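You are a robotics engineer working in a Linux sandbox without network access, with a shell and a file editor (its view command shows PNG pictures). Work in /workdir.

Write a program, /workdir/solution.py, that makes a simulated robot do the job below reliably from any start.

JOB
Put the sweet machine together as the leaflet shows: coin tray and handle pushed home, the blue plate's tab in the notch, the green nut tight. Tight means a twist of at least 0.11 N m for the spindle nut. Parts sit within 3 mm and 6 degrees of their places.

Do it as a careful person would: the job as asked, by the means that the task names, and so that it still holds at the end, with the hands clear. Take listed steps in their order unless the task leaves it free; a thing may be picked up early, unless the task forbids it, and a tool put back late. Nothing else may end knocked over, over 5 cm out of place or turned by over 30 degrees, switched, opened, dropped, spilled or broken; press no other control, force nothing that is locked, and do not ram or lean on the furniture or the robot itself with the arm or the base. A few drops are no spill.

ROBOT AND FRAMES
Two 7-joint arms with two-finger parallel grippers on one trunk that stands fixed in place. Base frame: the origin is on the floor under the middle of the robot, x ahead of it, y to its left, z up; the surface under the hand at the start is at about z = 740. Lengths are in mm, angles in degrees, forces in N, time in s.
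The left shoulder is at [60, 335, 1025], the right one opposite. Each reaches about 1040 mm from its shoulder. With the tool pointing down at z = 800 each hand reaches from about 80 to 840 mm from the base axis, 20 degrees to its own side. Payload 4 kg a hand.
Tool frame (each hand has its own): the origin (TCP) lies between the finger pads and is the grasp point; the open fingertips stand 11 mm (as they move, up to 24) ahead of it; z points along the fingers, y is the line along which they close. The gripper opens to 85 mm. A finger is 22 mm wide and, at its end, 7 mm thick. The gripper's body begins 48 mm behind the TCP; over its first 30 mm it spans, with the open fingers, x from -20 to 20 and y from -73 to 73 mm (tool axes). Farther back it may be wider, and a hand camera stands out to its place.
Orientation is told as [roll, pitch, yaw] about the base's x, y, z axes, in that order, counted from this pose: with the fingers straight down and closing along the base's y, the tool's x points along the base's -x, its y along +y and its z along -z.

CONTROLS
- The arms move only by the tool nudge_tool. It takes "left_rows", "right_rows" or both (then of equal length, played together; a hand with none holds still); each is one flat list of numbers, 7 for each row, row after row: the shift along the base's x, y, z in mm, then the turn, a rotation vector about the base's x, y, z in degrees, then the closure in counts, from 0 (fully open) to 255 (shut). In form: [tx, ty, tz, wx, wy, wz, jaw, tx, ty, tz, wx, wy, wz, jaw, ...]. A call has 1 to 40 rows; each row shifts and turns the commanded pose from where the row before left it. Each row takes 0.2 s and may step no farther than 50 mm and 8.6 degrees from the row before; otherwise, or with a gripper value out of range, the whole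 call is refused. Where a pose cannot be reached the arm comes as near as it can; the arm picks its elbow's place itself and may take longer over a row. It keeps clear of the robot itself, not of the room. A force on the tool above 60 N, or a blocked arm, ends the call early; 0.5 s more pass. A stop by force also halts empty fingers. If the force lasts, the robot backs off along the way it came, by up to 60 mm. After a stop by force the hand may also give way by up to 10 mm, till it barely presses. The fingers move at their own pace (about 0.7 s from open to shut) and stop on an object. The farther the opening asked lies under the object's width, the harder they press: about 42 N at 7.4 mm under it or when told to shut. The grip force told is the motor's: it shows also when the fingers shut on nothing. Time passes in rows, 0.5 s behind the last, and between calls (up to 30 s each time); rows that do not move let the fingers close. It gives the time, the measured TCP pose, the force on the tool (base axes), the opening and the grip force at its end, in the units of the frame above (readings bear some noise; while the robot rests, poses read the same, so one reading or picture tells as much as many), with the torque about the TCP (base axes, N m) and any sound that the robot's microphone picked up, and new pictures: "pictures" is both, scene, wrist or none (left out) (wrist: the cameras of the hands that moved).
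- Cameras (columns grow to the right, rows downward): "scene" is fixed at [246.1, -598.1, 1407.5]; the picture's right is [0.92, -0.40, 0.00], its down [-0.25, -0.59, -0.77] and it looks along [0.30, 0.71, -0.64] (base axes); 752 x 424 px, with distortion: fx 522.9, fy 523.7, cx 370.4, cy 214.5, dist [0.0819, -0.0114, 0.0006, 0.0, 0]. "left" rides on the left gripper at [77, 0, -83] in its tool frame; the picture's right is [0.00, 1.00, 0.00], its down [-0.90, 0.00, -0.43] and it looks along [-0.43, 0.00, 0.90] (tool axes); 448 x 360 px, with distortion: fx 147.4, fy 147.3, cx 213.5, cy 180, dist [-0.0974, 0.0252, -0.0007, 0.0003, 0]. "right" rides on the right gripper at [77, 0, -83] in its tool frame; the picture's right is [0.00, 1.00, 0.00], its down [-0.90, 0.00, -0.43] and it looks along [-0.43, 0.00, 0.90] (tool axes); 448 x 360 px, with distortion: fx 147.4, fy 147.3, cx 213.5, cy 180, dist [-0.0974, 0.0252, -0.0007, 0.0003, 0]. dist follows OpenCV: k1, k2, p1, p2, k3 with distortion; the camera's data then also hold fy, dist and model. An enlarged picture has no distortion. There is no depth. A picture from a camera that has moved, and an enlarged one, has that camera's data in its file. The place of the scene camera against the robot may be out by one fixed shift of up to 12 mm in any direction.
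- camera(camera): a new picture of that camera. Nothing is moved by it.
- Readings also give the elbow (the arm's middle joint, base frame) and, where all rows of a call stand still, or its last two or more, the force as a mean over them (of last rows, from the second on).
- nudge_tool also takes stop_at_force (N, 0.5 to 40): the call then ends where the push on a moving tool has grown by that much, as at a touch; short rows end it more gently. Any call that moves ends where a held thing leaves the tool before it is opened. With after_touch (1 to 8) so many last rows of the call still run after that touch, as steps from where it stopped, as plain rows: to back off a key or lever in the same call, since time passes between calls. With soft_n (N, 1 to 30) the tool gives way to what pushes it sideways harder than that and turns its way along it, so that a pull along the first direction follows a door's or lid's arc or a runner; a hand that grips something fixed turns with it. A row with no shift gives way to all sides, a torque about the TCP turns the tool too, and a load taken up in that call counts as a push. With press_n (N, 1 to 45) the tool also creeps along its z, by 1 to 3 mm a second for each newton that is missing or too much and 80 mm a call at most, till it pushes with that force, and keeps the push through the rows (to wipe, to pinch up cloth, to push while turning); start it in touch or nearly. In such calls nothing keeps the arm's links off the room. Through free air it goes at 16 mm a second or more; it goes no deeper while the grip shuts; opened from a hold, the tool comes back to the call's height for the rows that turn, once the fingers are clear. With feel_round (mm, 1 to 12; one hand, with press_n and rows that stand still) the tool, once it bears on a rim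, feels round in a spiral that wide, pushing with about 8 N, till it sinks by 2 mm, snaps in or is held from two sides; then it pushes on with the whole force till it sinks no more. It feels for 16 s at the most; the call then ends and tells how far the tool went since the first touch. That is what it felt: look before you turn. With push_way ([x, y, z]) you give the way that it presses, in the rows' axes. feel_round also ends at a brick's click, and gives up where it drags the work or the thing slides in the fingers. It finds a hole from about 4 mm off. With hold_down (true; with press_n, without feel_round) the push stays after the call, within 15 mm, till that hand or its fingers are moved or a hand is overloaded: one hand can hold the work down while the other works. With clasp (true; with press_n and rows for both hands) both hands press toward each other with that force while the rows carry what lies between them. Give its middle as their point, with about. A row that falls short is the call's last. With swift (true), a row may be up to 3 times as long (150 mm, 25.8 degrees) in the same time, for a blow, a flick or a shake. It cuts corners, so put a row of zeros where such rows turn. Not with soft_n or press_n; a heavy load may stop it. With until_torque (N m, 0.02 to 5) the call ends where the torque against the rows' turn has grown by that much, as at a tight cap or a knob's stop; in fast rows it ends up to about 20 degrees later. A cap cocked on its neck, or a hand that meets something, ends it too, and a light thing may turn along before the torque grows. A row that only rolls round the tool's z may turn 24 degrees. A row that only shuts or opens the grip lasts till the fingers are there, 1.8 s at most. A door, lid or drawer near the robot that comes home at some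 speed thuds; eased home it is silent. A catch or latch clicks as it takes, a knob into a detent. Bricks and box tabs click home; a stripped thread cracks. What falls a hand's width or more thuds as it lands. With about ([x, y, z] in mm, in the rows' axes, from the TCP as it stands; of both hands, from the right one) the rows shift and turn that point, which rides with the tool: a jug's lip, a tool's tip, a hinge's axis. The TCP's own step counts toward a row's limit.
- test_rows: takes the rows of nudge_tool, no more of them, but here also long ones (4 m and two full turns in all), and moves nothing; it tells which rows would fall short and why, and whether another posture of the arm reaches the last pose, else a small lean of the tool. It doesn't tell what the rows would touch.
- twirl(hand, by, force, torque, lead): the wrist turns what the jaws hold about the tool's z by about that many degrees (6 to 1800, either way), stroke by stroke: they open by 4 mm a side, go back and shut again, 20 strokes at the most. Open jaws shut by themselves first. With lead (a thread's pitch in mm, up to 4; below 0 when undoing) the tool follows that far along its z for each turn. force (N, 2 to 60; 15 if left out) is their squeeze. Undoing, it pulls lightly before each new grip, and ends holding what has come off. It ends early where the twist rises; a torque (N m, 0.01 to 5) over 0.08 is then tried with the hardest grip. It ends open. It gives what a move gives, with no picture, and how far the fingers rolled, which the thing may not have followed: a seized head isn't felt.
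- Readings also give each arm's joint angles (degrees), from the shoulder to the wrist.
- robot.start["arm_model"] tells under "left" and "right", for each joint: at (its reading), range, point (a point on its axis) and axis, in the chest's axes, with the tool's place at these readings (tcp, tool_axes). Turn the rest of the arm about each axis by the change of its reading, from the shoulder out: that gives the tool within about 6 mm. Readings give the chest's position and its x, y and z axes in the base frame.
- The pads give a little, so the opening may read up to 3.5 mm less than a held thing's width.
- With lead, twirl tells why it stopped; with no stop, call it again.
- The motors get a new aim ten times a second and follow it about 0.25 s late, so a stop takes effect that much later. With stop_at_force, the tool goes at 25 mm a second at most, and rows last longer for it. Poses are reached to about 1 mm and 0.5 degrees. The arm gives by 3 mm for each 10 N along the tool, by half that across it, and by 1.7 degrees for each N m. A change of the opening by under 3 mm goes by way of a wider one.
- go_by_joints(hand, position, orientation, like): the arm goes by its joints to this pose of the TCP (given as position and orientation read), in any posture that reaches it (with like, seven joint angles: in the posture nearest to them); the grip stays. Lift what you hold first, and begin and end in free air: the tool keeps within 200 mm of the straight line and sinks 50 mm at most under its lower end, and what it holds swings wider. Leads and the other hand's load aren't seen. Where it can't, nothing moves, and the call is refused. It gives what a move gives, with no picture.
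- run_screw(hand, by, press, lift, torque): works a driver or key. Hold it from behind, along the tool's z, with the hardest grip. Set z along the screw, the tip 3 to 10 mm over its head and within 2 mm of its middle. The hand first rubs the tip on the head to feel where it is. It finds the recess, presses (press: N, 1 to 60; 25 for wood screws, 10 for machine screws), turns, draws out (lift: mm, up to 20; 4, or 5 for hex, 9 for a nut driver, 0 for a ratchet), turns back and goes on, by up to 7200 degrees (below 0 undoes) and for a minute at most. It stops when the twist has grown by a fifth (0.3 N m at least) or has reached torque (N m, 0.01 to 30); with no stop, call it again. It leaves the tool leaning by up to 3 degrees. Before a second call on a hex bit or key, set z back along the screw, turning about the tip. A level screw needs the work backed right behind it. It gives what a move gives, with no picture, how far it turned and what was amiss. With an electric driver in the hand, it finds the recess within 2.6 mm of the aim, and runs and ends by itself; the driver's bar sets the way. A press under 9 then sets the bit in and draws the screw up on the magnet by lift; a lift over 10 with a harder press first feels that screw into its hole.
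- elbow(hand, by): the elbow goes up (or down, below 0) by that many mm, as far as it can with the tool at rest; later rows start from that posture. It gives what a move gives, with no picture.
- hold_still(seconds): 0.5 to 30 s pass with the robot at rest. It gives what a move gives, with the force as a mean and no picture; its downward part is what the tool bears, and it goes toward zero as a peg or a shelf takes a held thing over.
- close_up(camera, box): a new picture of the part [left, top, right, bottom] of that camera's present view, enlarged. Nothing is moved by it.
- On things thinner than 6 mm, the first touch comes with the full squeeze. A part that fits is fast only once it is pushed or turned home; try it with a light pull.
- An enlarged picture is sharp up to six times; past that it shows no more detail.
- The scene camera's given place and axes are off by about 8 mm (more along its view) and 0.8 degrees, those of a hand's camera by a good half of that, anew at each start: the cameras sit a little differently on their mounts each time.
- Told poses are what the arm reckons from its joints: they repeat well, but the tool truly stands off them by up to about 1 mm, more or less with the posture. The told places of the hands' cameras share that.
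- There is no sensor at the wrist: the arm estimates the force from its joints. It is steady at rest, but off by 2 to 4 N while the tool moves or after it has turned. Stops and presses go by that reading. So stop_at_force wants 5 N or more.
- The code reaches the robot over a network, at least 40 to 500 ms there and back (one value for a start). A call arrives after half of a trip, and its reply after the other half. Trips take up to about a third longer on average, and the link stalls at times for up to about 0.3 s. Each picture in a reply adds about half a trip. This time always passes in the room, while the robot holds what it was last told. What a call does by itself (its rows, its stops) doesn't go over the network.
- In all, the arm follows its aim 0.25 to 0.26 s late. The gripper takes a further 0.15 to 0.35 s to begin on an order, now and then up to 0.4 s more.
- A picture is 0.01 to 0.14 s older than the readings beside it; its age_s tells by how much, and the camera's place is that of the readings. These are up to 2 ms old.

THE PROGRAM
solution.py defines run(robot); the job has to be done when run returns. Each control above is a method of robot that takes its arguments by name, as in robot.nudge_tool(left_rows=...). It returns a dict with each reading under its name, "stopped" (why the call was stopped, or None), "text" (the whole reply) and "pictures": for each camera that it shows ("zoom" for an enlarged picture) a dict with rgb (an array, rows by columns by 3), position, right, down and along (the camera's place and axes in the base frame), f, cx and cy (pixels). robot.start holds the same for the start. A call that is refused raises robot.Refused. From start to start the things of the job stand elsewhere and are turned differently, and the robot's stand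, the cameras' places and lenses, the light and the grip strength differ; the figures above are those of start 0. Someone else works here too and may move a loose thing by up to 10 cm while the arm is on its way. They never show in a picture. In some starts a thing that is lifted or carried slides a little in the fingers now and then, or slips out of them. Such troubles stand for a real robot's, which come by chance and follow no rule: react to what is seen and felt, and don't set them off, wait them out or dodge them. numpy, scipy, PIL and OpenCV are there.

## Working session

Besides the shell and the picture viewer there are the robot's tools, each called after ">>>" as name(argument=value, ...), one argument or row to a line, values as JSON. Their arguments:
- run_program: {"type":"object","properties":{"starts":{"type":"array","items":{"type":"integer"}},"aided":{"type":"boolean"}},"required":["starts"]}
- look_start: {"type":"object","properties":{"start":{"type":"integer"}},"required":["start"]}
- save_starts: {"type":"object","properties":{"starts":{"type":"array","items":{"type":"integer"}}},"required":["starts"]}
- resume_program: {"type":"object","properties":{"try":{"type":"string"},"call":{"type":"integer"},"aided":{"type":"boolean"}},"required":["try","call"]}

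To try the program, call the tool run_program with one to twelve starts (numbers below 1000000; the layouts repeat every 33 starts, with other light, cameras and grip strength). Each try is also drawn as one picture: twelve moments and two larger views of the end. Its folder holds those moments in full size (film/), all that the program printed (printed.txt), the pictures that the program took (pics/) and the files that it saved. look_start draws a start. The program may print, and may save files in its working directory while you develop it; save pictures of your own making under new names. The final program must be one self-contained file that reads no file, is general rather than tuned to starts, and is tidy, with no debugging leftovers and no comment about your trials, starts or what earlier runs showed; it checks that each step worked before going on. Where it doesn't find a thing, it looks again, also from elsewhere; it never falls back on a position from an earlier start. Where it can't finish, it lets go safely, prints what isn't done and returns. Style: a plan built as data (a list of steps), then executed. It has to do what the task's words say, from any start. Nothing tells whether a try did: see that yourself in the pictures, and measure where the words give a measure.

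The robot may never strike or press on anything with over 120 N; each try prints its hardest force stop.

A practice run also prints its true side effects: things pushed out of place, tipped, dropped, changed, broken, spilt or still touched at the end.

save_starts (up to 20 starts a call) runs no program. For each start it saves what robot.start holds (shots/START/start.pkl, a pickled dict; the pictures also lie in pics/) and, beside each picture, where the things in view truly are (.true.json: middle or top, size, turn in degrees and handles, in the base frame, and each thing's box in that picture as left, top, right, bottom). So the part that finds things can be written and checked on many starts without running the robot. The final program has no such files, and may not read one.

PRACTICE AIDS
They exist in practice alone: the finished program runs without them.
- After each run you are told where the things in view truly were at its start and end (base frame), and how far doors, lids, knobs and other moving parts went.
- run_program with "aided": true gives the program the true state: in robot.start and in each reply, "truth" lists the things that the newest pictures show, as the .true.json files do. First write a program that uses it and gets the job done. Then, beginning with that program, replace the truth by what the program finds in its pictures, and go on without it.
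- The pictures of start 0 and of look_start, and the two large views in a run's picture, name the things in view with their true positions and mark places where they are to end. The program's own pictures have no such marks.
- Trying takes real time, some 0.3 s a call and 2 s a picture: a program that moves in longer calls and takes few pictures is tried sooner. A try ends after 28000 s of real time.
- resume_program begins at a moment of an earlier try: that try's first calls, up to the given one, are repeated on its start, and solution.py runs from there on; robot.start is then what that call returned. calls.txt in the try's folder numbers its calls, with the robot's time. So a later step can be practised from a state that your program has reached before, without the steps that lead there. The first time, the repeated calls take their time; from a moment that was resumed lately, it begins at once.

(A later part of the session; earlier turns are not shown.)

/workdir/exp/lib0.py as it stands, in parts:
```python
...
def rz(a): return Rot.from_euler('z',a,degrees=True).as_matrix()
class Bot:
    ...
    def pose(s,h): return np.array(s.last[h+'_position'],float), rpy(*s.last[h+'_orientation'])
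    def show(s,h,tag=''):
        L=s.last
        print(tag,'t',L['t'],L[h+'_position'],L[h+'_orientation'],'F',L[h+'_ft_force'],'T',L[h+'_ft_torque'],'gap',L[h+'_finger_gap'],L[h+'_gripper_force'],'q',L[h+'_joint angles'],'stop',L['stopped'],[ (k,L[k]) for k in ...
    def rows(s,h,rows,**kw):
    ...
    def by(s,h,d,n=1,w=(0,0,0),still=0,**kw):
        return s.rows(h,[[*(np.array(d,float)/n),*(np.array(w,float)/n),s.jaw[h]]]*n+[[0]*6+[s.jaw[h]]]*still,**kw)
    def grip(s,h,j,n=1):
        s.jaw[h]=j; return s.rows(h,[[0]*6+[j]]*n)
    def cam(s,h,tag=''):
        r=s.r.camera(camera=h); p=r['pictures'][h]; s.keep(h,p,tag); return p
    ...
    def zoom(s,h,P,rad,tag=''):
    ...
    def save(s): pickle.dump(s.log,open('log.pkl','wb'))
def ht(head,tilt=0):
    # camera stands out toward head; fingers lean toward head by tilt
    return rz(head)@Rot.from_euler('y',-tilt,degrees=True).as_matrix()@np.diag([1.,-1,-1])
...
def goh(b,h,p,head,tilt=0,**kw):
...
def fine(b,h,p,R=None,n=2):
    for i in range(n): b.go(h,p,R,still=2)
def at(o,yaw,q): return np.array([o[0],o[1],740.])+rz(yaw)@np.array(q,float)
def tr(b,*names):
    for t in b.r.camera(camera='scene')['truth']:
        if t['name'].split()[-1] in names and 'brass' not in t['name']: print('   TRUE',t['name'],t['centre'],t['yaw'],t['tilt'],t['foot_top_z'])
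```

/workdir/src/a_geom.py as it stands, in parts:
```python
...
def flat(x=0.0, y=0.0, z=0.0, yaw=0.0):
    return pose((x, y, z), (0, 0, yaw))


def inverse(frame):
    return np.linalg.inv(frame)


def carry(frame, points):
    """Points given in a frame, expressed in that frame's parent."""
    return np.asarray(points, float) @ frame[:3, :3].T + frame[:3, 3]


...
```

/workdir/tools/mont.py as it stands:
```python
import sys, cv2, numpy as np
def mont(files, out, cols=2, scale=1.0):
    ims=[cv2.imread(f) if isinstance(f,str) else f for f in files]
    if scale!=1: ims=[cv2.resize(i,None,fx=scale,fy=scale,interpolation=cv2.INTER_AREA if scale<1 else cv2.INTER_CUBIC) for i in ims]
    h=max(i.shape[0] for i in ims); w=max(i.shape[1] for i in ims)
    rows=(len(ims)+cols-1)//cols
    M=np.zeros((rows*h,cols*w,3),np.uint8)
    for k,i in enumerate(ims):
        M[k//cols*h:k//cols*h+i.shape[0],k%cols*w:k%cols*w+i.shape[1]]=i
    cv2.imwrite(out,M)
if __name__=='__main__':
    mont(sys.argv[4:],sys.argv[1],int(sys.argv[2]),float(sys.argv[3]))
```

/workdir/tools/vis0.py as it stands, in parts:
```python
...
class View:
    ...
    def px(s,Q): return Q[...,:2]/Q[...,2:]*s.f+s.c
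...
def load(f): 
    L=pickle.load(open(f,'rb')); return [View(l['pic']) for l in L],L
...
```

>>> run_program(
  starts=[0],
  aided=true,
)

```text
start 0: the program ran to its end; ended at 47 s after 44 calls; force stops 0; side effects: sweets handle is still touched; picture: runs/007_start0/film.png
truly, at the start (base frame, mm): sweet machine base middle [608.0, -18.0, 813.0], turned -98.0 degrees; coin tray middle [410.0, -74.0, 753.0], turned -112.0 degrees; wing handle middle [452.0, 34.0, 748.0], turned -26.0 degrees; drive gear middle [385.0, 124.0, 749.0], turned -126.0 degrees; pocket wheel middle [512.0, 133.0, 751.0], turned -75.0 degrees; cover plate middle [510.0, -204.0, 747.0], turned -109.0 degrees; sweet machine globe middle [656.0, 162.0, 790.0], turned -91.0 degrees; sweet machine lid middle [636.0, -172.0, 761.0], turned -178.0 degrees; spindle nut middle [427.0, -208.0, 748.0], turned -76.0 degrees; square post middle [540.0, 280.0, 841.0], turned -90.0 degrees; square post middle [620.0, 280.0, 841.0], turned -90.0 degrees; brass thumb nut middle [435.0, 250.0, 748.0], turned 90.0 degrees; brass thumb nut middle [400.0, 310.0, 748.0], turned 90.0 degrees; post block middle [580.0, 280.0, 754.0], turned -90.0 degrees; small soy sauce bottle middle [585.0, -360.0, 801.0], turned 3.0 degrees; peg hook middle [467.0, 451.0, 769.0], turned -90.0 degrees
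truly, at the end (base frame, mm): sweet machine base middle [608.0, -18.0, 813.0], turned -98.0 degrees; coin tray middle [410.0, -74.0, 753.0], turned -112.0 degrees; wing handle middle [452.0, 34.0, 818.0], turned -26.0 degrees; drive gear middle [385.0, 124.0, 749.0], turned -126.0 degrees; pocket wheel middle [512.0, 133.0, 751.0], turned -75.0 degrees; cover plate middle [510.0, -204.0, 747.0], turned -109.0 degrees; sweet machine globe middle [656.0, 162.0, 790.0], turned -91.0 degrees; sweet machine lid middle [636.0, -172.0, 761.0], turned -178.0 degrees; spindle nut middle [427.0, -208.0, 748.0], turned -76.0 degrees; brass thumb nut middle [435.0, 250.0, 748.0], turned 90.0 degrees; square post middle [540.0, 280.0, 841.0], turned -90.0 degrees; post block middle [580.0, 280.0, 754.0], turned -90.0 degrees; brass thumb nut middle [400.0, 310.0, 748.0], turned 90.0 degrees; square post middle [620.0, 280.0, 841.0], turned -90.0 degrees; peg hook middle [467.0, 451.0, 769.0], turned -90.0 degrees; peg hook middle [467.0, 517.0, 769.0], turned -90.0 degrees
 t 8.4 [520.0, -5.3, 780.4] [0.2, -34.8, -8.1] F [0.2, 3.6, 0.0] T [-0.29, -0.01, -0.27] gap 85.2 0.1 q [54.2, 46.6, 5.3, 106.1, 73.4, 26.6, 53.6] stop None []
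 t 14.4 [380.2, -449.6, 879.2] [-0.3, 0.0, -8.4] F [-0.8, 2.6, 1.9] T [-0.15, -0.14, 0.02] gap 85.2 0.1 q [-58.2, 27.3, -50.8, 118.8, 29.4, 47.1, 161.4] stop None []
 t 15.7 [380.2, -449.6, 879.2] [-0.3, 0.0, -8.4] F [-0.4, 2.2, 1.9] T [-0.09, -0.09, 0.04] gap 65.2 0.0 q [-58.2, 27.3, -50.8, 118.8, 29.4, 47.1, 161.4] stop None []
 t 17.3 [380.2, -449.6, 879.2] [-0.3, 0.0, -8.4] F [-0.5, 2.1, 1.7] T [-0.08, -0.1, 0.03] gap 43.2 0.1 q [-58.2, 27.3, -50.8, 118.8, 29.4, 47.1, 161.4] stop None []
 t 18.7 [380.2, -449.6, 879.2] [-0.3, 0.0, -8.4] F [-0.5, 2.2, 1.3] T [-0.11, -0.12, 0.04] gap 21.1 0.1 q [-58.2, 27.3, -50.8, 118.8, 29.4, 47.1, 161.4] stop None []
 t 19.9 [380.2, -449.6, 879.2] [-0.3, 0.0, -8.4] F [-0.4, 2.2, 1.2] T [-0.11, -0.11, 0.04] gap 10.0 0.1 q [-58.2, 27.3, -50.8, 118.8, 29.4, 47.1, 161.4] stop None []
 t 21.1 [380.2, -449.6, 879.2] [-0.3, 0.0, -8.4] F [-0.5, 2.1, 1.0] T [-0.1, -0.13, 0.02] gap 0.0 31.6 q [-58.2, 27.3, -50.8, 118.8, 29.4, 47.1, 161.4] stop None []
 t 25.9 [420.6, -229.8, 1050.2] [-40.0, 0.1, -25.2] F [-1.5, 1.4, -0.6] T [0.04, -0.43, 0.1] gap 0.0 31.5 q [11.0, 38.0, -39.4, 73.6, 34.2, 115.1, 106.2] stop None []
 t 31.8 [421.0, -230.2, 1049.8] [-0.5, -39.8, -114.9] F [-3.3, 3.1, -0.9] T [0.0, -0.58, 0.34] gap 85.2 0.2 q [23.0, 33.5, -15.4, 74.1, 26.0, 109.5, 26.9] stop None []
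grip handle t 44.9 [449.0, 27.8, 764.0] [-0.1, 0.1, -115.7] F [-3.2, 4.3, -2.4] T [-0.32, -0.71, 0.0] gap 43.9 41.4 q [33.9, 49.7, -14.4, 88.3, 15.6, 44.0, 9.6] stop None []
 t 46.2 [448.9, 27.2, 774.1] [-0.1, 0.1, -115.8] F [-3.8, 1.9, -4.1] T [0.05, -0.82, -0.09] gap 43.9 41.7 q [33.7, 48.7, -14.7, 88.2, 15.4, 45.1, 9.7] stop None []
 t 47.4 [449.0, 27.7, 834.3] [-0.1, 0.0, -115.7] F [-3.0, 3.6, -1.4] T [-0.32, -0.69, -0.21] gap 43.9 41.8 q [32.9, 43.3, -16.2, 85.7, 13.7, 52.9, 11.0] stop None []
31.15112829208374
```

```bash
cd /workdir; cat >> tools/vis0.py <<'EOF'
def ortho(v,O,ax,rng,res=6,D=np.eye(4),gam=.7):
    a=np.arange(rng[0],rng[1],1/res); b=np.arange(rng[3],rng[2],-1/res)
    P=np.array(ax[0])+a[None,:,None]*np.array(ax[1])+b[:,None,None]*np.array(ax[2])
    g=v.px(carry(inverse(v.T@D)@O,P)).astype(np.float32)
    im=cv2.remap(v.rgb[...,::-1],g[...,0],g[...,1],cv2.INTER_CUBIC); im=(255*(im/255.)**gam).astype(np.uint8)
    for t in range(int(np.ceil(rng[0]/10))*10,rng[1],10):
        if res>3 or t%20==0: cv2.putText(im,str(t),(int((t-rng[0])*res)-8,12),0,.35,(0,255,0))
        for u in range(int(np.ceil(rng[2]/10))*10,rng[3],10):
            cv2.circle(im,(int((t-rng[0])*res),int((rng[3]-u)*res)),1,(0,255,0)); cv2.putText(im,str(u),(0,int((rng[3]-u)*res)+4),0,.35,(0,255,0))
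    return im
X,Y,Z=np.eye(3)
def toolpose(r,h):
    T=np.eye(4); T[:3,:3]=Rotation.from_euler('xyz',r[h+'_orientation'],degrees=True).as_matrix()@np.diag([-1.,1,-1]); T[:3,3]=r[h+'_position']; return T
EOF
cat > tools/m3.py <<'EOF'
from vis0 import *
V,L=load('runs/007_start0/log.pkl'); D=pose([.6,1.39,-8.67],[.11,.15,.12]); B=flat(617.15,-18.4,740,-97.66)
tp=lambda i: toolpose(L[i]['read'],'right')
ims=[ortho(V[0],B,((0,-62,0),X,Z),(-37,37,-10,60),8,D,.45)]
ims+=[ortho(V[i],tp(i),((0,0,0),X,-Z),(-120,120,-40,184),2.5) for i in(8,10)]
ims+=[ortho(V[i],tp(i),((0,0,0),Y,-Z),(-120,120,-40,184),2.5) for i in(12,13,14)]
ims+=[ortho(V[i],tp(i),((11,0,0),Y,-Z),(-60,60,-40,72),5,D,.5) for i in(2,4,7)]
mont(ims,'tmp/a.png',3,1)
mont([V[i].rgb[...,::-1] for i in(9,15,16,17)],'tmp/b.png',2,1)
EOF
python3 tools/m3.py
```

```text
(no output)
```

View /workdir/tmp/a.png

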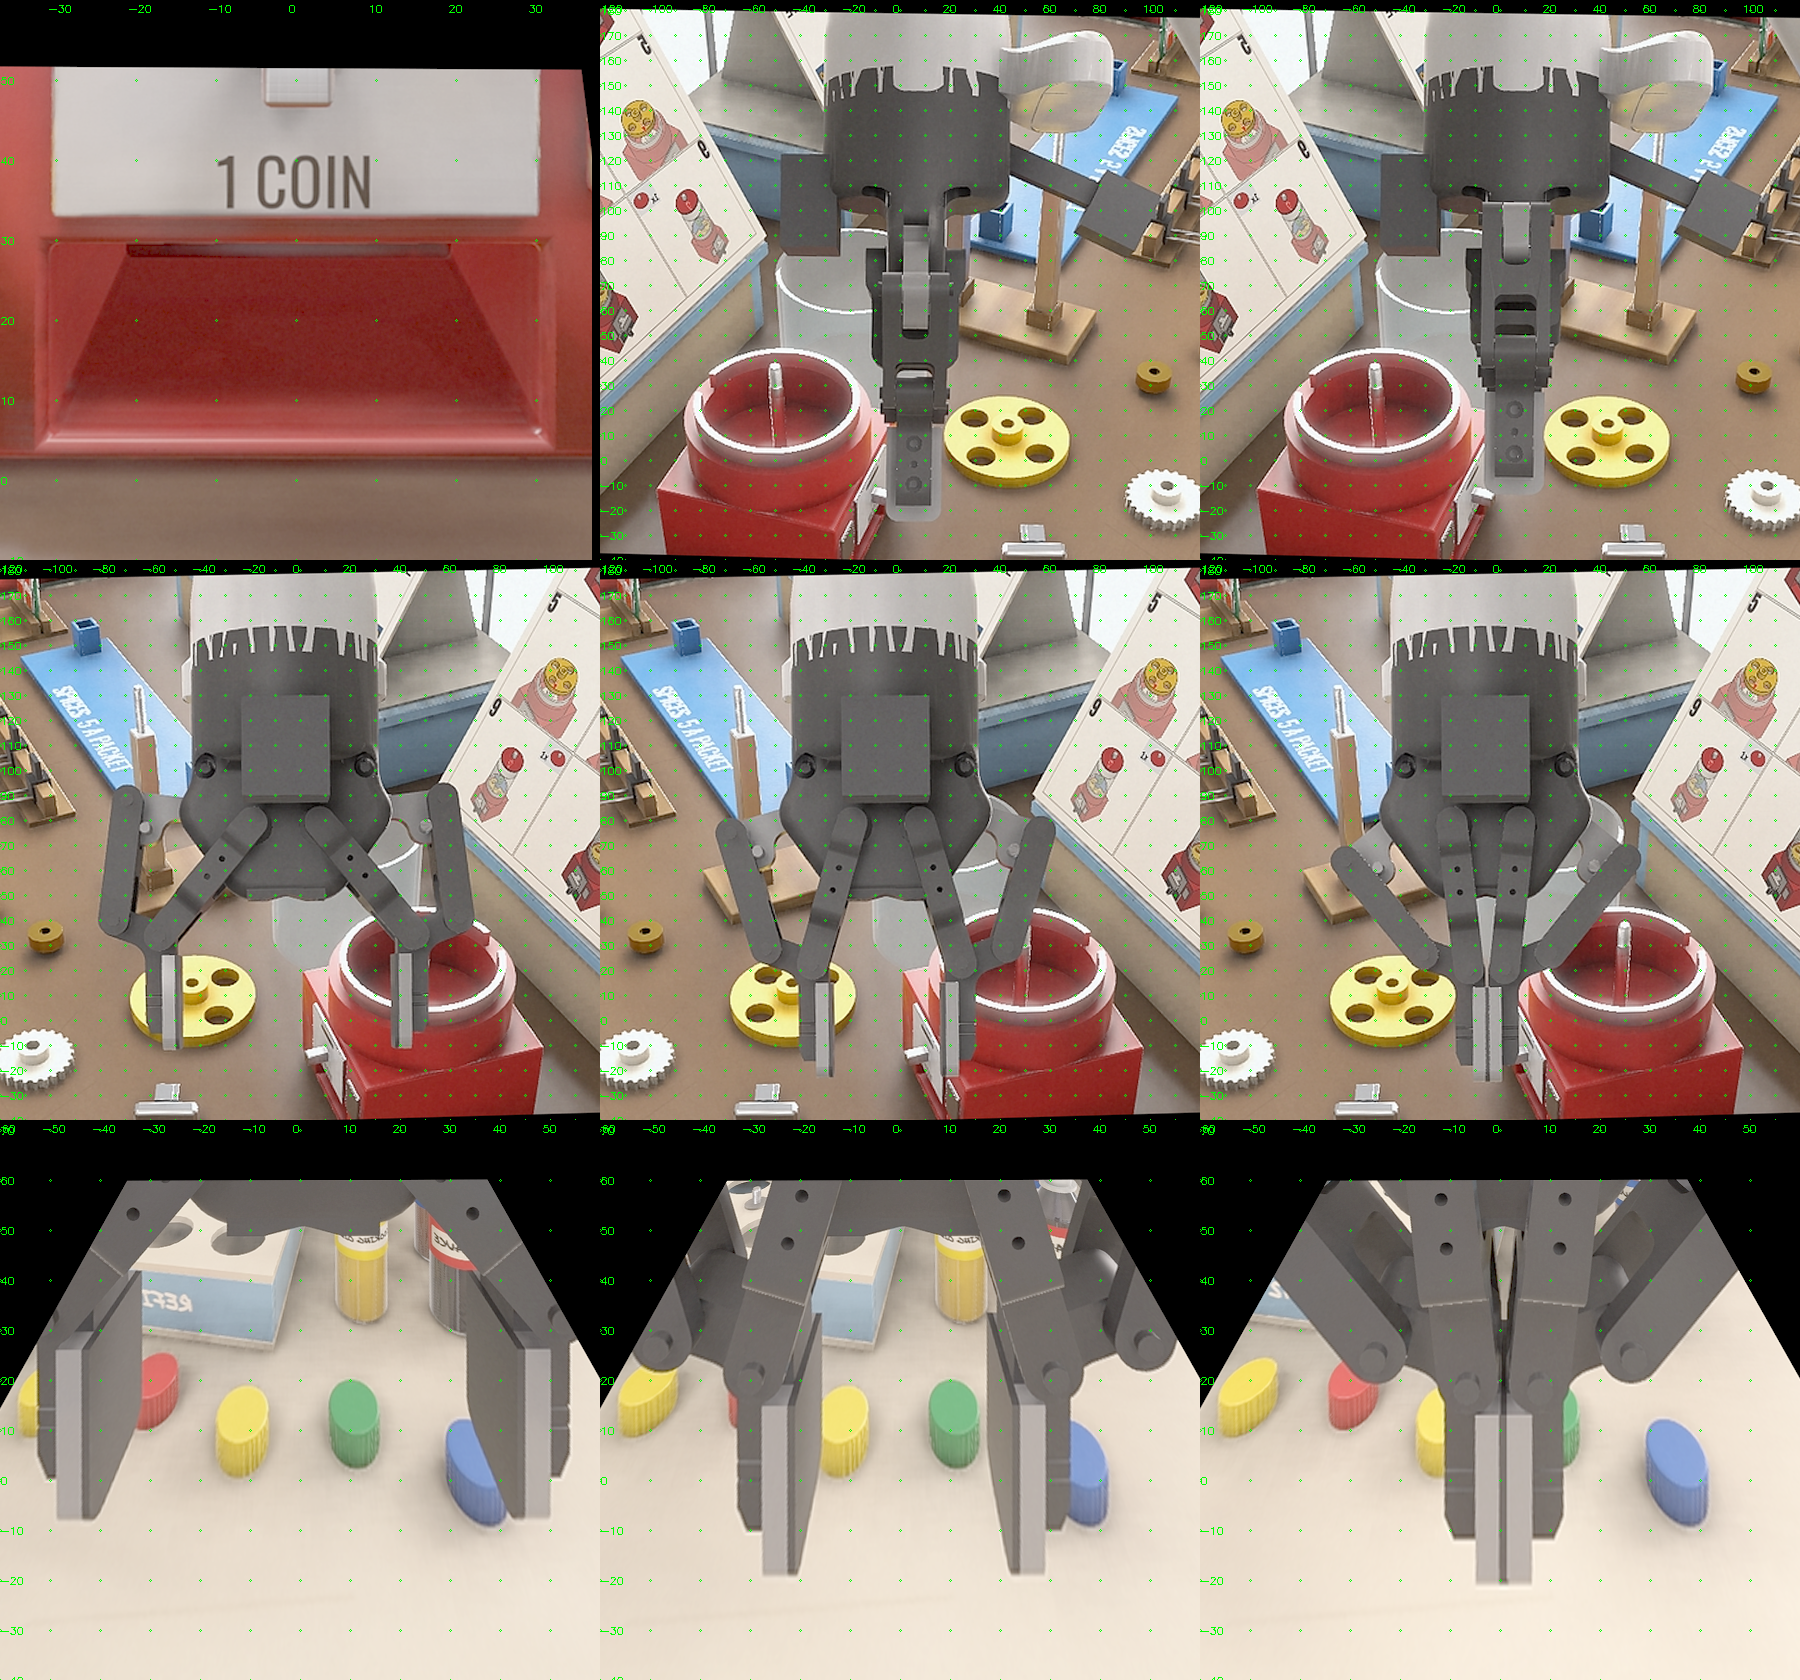

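View /workdir/tmp/b.png

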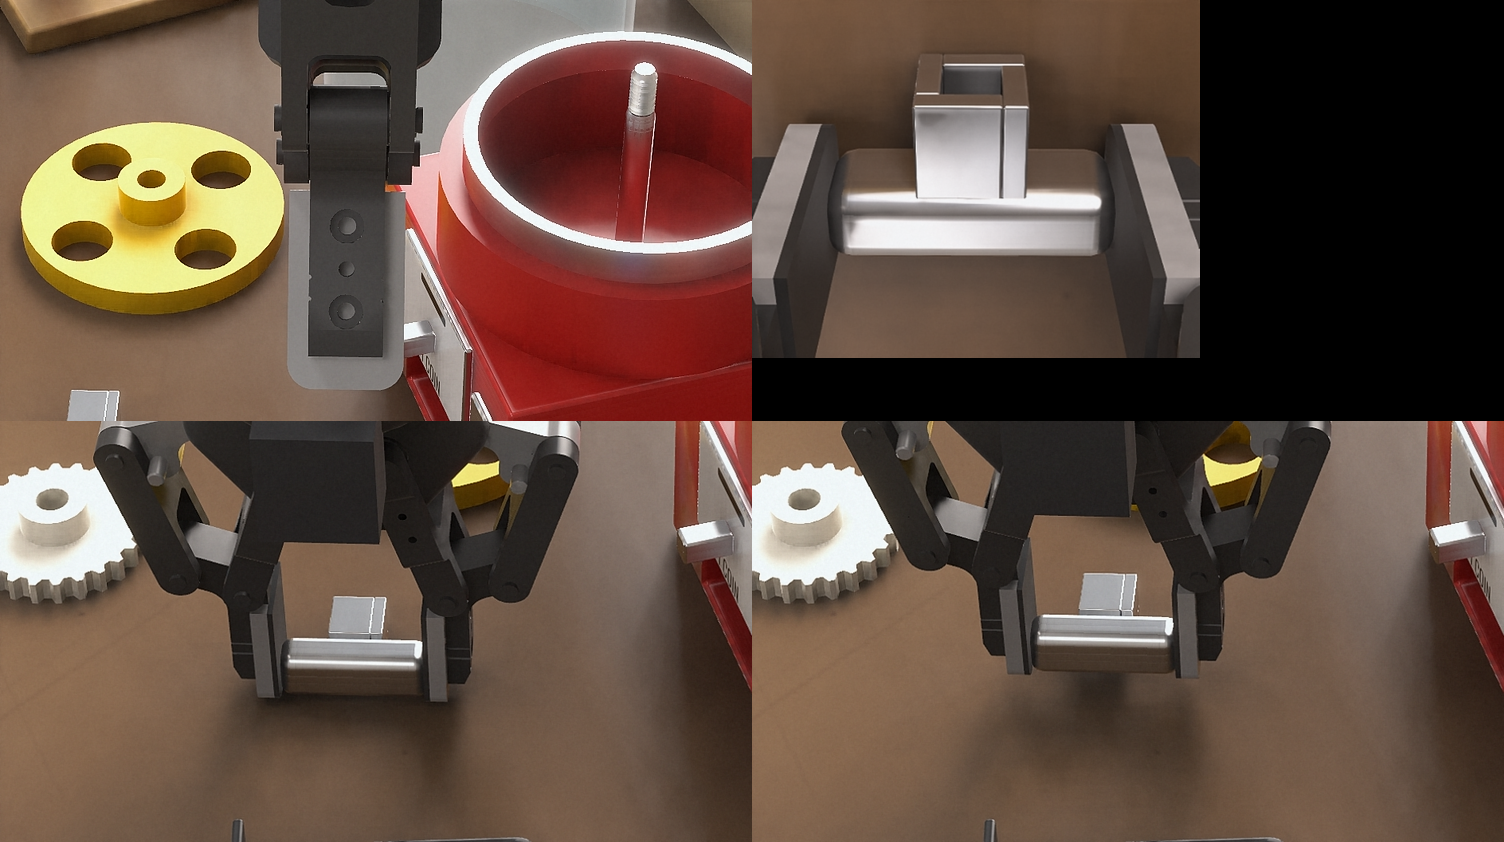

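```bash
cd /workdir; cat > exp/e6.py <<'EOF'
def run(robot):
    b=Bot(robot); t0=time.time()
    h='right'
    H=(451.72,34.19); hy=-25.93; T=(410.23,-74.16); ty=-111.84; B=(617.15,-18.4); by=-97.66
    goh(b,h,[345,20,800],0); b.by(h,[0,0,-45],n=9,stop_at_force=6); b.show(h,'put'); b.grip(h,70); hp=b.pose(h)[0]; b.by(h,[0,0,80],n=3); tr(b,'handle')
    b.jaw[h]=160
    goh(b,h,at(T,ty,[0,-57.3,80]),ty+90,38); fine(b,h,at(T,ty,[0,-57.3,27.7]),ht(ty+90,38)); b.show(h,'at tray'); b.grip(h,255); b.show(h,'grip tray')
    b.by(h,[0,0,10],n=3);b.by(h,[0,0,50],n=3,still=2); b.show(h,'lift')
    goh(b,h,at(B,by,[0,-62-111,80]),by+90,38); fine(b,h,at(B,by,[-.2,-62-111,27.7+6]),ht(by+90,38),3); b.show(h,'front'); b.zoom(h,at(B,by,[0,-100,20]),70); tr(b,'tray')
    d=rz(by)@[0,1,0]
    b.by(h,d*72,n=14,stop_at_force=8); b.show(h,'in')
    if b.last['stopped']:
        b.by(h,[0,0,0],n=5,press_n=8,feel_round=3,push_way=list(d)); b.show(h,'feel'); print(b.last['text'][-500:])
    for i in range(10):
        b.by(h,d*2,still=2); b.show(h,'push')
    tr(b,'tray','base'); b.zoom('scene',[530,-10,780],80); b.cam(h)
    for i in range(6):
        b.by(h,-d*2,still=2); b.show(h,'pull')
    tr(b,'tray','base')
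    b.save(); print(time.time()-t0)
EOF
sed -i "s/,'q',L\[h+'_joint angles'\]//" exp/lib0.py; cat exp/lib0.py exp/e6.py > solution.py
```

```text
(no output)
```

>>> resume_program(
  try="007_start0",
  call=44,
  aided=true,
)

```text
start 0: the program ran to its end; ended at 104 s after 41 calls; force stops 0; side effects: sweets drawer is still touched; picture: runs/008_start0/film.png
truly, at the start (base frame, mm): sweet machine base middle [608.0, -18.0, 813.0], turned -98.0 degrees; coin tray middle [410.0, -74.0, 753.0], turned -112.0 degrees; wing handle middle [452.0, 34.0, 748.0], turned -26.0 degrees; drive gear middle [385.0, 124.0, 749.0], turned -126.0 degrees; pocket wheel middle [512.0, 133.0, 751.0], turned -75.0 degrees; cover plate middle [510.0, -204.0, 747.0], turned -109.0 degrees; sweet machine globe middle [656.0, 162.0, 790.0], turned -91.0 degrees; sweet machine lid middle [636.0, -172.0, 761.0], turned -178.0 degrees; spindle nut middle [427.0, -208.0, 748.0], turned -76.0 degrees; square post middle [540.0, 280.0, 841.0], turned -90.0 degrees; square post middle [620.0, 280.0, 841.0], turned -90.0 degrees; brass thumb nut middle [435.0, 250.0, 748.0], turned 90.0 degrees; brass thumb nut middle [400.0, 310.0, 748.0], turned 90.0 degrees; post block middle [580.0, 280.0, 754.0], turned -90.0 degrees; small soy sauce bottle middle [585.0, -360.0, 801.0], turned 3.0 degrees; peg hook middle [467.0, 451.0, 769.0], turned -90.0 degrees
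truly, at the end (base frame, mm): sweet machine base middle [626.0, -19.0, 813.0], turned -96.0 degrees; coin tray middle [528.0, -7.0, 762.0], turned -99.0 degrees; wing handle middle [351.0, 21.0, 748.0], turned -90.0 degrees; drive gear middle [385.0, 124.0, 749.0], turned -126.0 degrees; pocket wheel middle [512.0, 133.0, 751.0], turned -75.0 degrees; cover plate middle [510.0, -204.0, 747.0], turned -109.0 degrees; sweet machine globe middle [656.0, 162.0, 790.0], turned -91.0 degrees; sweet machine lid middle [636.0, -172.0, 761.0], turned -178.0 degrees; spindle nut middle [427.0, -208.0, 748.0], turned -76.0 degrees; brass thumb nut middle [435.0, 250.0, 748.0], turned 90.0 degrees; square post middle [540.0, 280.0, 841.0], turned -90.0 degrees; post block middle [580.0, 280.0, 754.0], turned -90.0 degrees; brass thumb nut middle [400.0, 310.0, 748.0], turned 90.0 degrees; square post middle [620.0, 280.0, 841.0], turned -90.0 degrees; peg hook middle [467.0, 451.0, 769.0], turned -90.0 degrees; peg hook middle [467.0, 517.0, 769.0], turned -90.0 degrees
ent since the first touch: [4.8, -1.1, 4.5]
chest position: [0.0, -0.1, 1024.7]
chest axes: [[1.0, 0.0, 0.0], [0.0, 1.0, 0.0], [0.0, 0.0, 1.0]]
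stopped in row 5 (right hand): it sank and bears again, or is held from two sides; the commanded pose is now the measured one
push t 86.8 [464.0, 3.2, 777.7] [-0.8, 36.9, 170.6] F [-2.9, 1.9, 0.1] T [-0.28, -0.05, -0.52] gap 10.0 42.2 stop None []
push t 87.9 [464.2, 3.6, 777.5] [-0.8, 36.9, 170.5] F [-5.9, 1.2, 1.5] T [-0.14, 0.03, -0.51] gap 10.0 42.0 stop None []
push t 89.0 [464.4, 4.2, 777.1] [-0.8, 36.8, 170.4] F [-8.5, 0.5, 2.3] T [-0.03, 0.09, -0.53] gap 10.0 41.6 stop None []
push t 90.2 [466.8, 3.7, 777.6] [-0.9, 36.6, 170.3] F [-10.0, 1.1, 0.2] T [-0.09, -0.05, -0.51] gap 10.3 41.5 stop None []
push t 91.3 [468.4, 3.3, 777.5] [-0.9, 36.6, 170.4] F [-10.8, 2.6, 1.2] T [-0.18, -0.06, -0.54] gap 10.3 41.5 stop None []
push t 92.5 [476.3, 0.7, 777.6] [-0.9, 36.9, 170.7] F [-0.5, 1.2, -0.6] T [-0.14, 0.16, -0.27] gap 10.0 41.4 stop None []
push t 93.6 [477.9, 0.9, 777.6] [-0.9, 36.9, 170.7] F [1.1, 1.5, -1.3] T [-0.19, 0.02, -0.24] gap 10.0 42.4 stop None []
push t 94.8 [480.0, 0.6, 777.5] [-0.8, 36.8, 170.9] F [1.4, 1.0, -2.2] T [-0.22, 0.08, -0.25] gap 10.0 41.5 stop None []
push t 95.9 [481.5, 0.2, 778.0] [-0.9, 36.9, 170.7] F [0.4, 2.1, 0.0] T [-0.22, 0.16, -0.28] gap 10.0 42.0 stop None []
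push t 97.0 [483.8, 0.0, 777.7] [-0.9, 36.9, 170.8] F [0.6, 0.9, 1.4] T [-0.15, 0.28, -0.15] gap 10.0 41.8 stop None []
   TRUE sweet machine base [626.0, -19.0, 813.0] -96.0 0 [740.0, 885.0]
   TRUE coin tray [540.0, -9.0, 762.0] -99.0 2 [747.0, 776.0]
pull t 98.5 [481.7, -0.1, 777.7] [-0.9, 36.9, 170.8] F [0.8, 1.4, 0.1] T [-0.21, 0.22, -0.17] gap 10.0 41.4 stop None []
pull t 99.6 [480.0, 0.5, 777.7] [-0.9, 36.9, 170.8] F [1.2, 1.5, -1.5] T [-0.18, 0.11, -0.17] gap 10.0 42.1 stop None []
pull t 100.8 [477.6, 0.4, 777.5] [-0.9, 36.9, 170.8] F [1.9, 0.9, -0.2] T [-0.1, 0.31, -0.15] gap 10.0 41.8 stop None []
pull t 101.9 [475.8, 1.4, 777.3] [-0.9, 36.9, 170.8] F [1.3, 1.3, -1.6] T [-0.14, 0.04, -0.2] gap 10.0 41.6 stop None []
pull t 103.0 [474.4, 1.6, 778.3] [-0.9, 36.9, 170.7] F [-0.2, 0.3, -1.0] T [-0.01, -0.08, -0.14] gap 10.0 41.9 stop None []
pull t 104.2 [472.0, 1.2, 778.1] [-0.9, 36.9, 170.7] F [1.1, 2.4, -0.7] T [-0.23, 0.05, -0.32] gap 10.0 41.9 stop None []
   TRUE sweet machine base [626.0, -19.0, 813.0] -96.0 0 [740.0, 885.0]
   TRUE coin tray [528.0, -7.0, 762.0] -99.0 2 [747.0, 777.0]
42.57289433479309
```

```bash
cd /workdir; head -14 runs/008_start0/printed.txt | cut -c1-600; cat > tools/m4.py <<'EOF'
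from vis0 import *
V,L=load('runs/008_start0/log.pkl'); D=pose([.6,1.39,-8.67],[.11,.15,.12]); B=flat(617.15,-18.4,740,-97.66)
V7,L7=load('runs/007_start0/log.pkl')
ims=[ortho(V[0],B,((0,0,27),X,Y),(-45,45,-110,-40),8,D,.45),ortho(V7[1],B,((0,-62,0),X,Z),(0,45,-2,33),16,D,.6),V[1].rgb[...,::-1],cv2.resize(V[0].rgb[...,::-1],None,fx=1.5,fy=1.5)]
mont(ims,'tmp/a.png',2,1)
EOF
python3 tools/m4.py
```

```text
put t 52.9 [344.1, 20.6, 763.9] [0.3, 0.2, -180.0] F [-2.8, 1.2, 2.2] T [-0.24, -0.38, -0.08] gap 43.9 41.9 stop stopped in row 9 (right hand): the force on the tool changed by as much as was asked; the commanded pose now lies on the row's line, as far along as the tool got [('stopped in row 9 (right hand)', "the force on the tool changed by as much as was asked; the commanded pose now lies on the row's line, as far along as the tool got")]
   TRUE wing handle [351.0, 21.0, 748.0] -90.0 0 [740.0, 756.0]
at tray t 61.1 [357.2, -52.8, 768.0] [0.4, 38.1, 158.6] F [-1.6, -0.8, 3.0] T [0.06, 0.06, 0.09] gap 31.6 0.0 stop None []
grip tray t 62.5 [357.2, -52.8, 767.5] [0.4, 38.0, 158.6] F [-0.5, 0.3, 2.2] T [-0.04, 0.09, -0.08] gap 10.0 41.3 stop None []
lift t 65.2 [357.0, -52.6, 827.5] [0.4, 38.0, 158.6] F [-0.1, 0.2, -0.2] T [-0.14, 0.0, -0.06] gap 10.0 42.0 stop None []
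front t 70.7 [445.3, 4.3, 773.9] [0.1, 38.0, 172.5] F [-0.5, -1.5, 1.6] T [0.12, 0.11, 0.09] gap 10.0 41.7 stop None []
   TRUE coin tray [502.0, -3.0, 760.0] -97.0 0 [746.0, 773.0]
in t 72.5 [458.0, 3.3, 773.0] [0.1, 38.0, 172.6] F [1.8, 1.8, -0.5] T [-0.21, 0.23, -0.28] gap 10.0 41.4 stop stopped in row 5 (right hand): the force on the tool changed by as much as was asked; the commanded pose now lies on the row's line, as far along as the tool got [('stopped in row 5 (right hand)', "the force on the tool changed by as much as was asked; the commanded pose now lies on the row's line, as far along as the tool got")]
feel t 85.6 [463.7, 2.4, 777.7] [-0.9, 36.9, 170.7] F [-1.0, 1.8, -1.6] T [-0.24, -0.29, -0.29] gap 10.0 41.4 stop stopped in row 5 (right hand): it sank and bears again, or is held from two sides; the commanded pose is now the measured one [('the right tool went since the first touch', [4.8, -1.1, 4.5]), ('stopped in row 5 (right hand)', 'it sank and bears again, or is held from two sides; the commanded pose is now the measured one')]
ight_finger_gap: 10.0
right_gripper_force: 41.4
right_joint angles: [79.8, 49.6, 31.8, 112.9, 54.1, 12.9, -122.1]
right_elbow: [122.7, -13.9, 1294.9]
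right joints allow a turn about the tool's z of: [170.0, -320.0]
```

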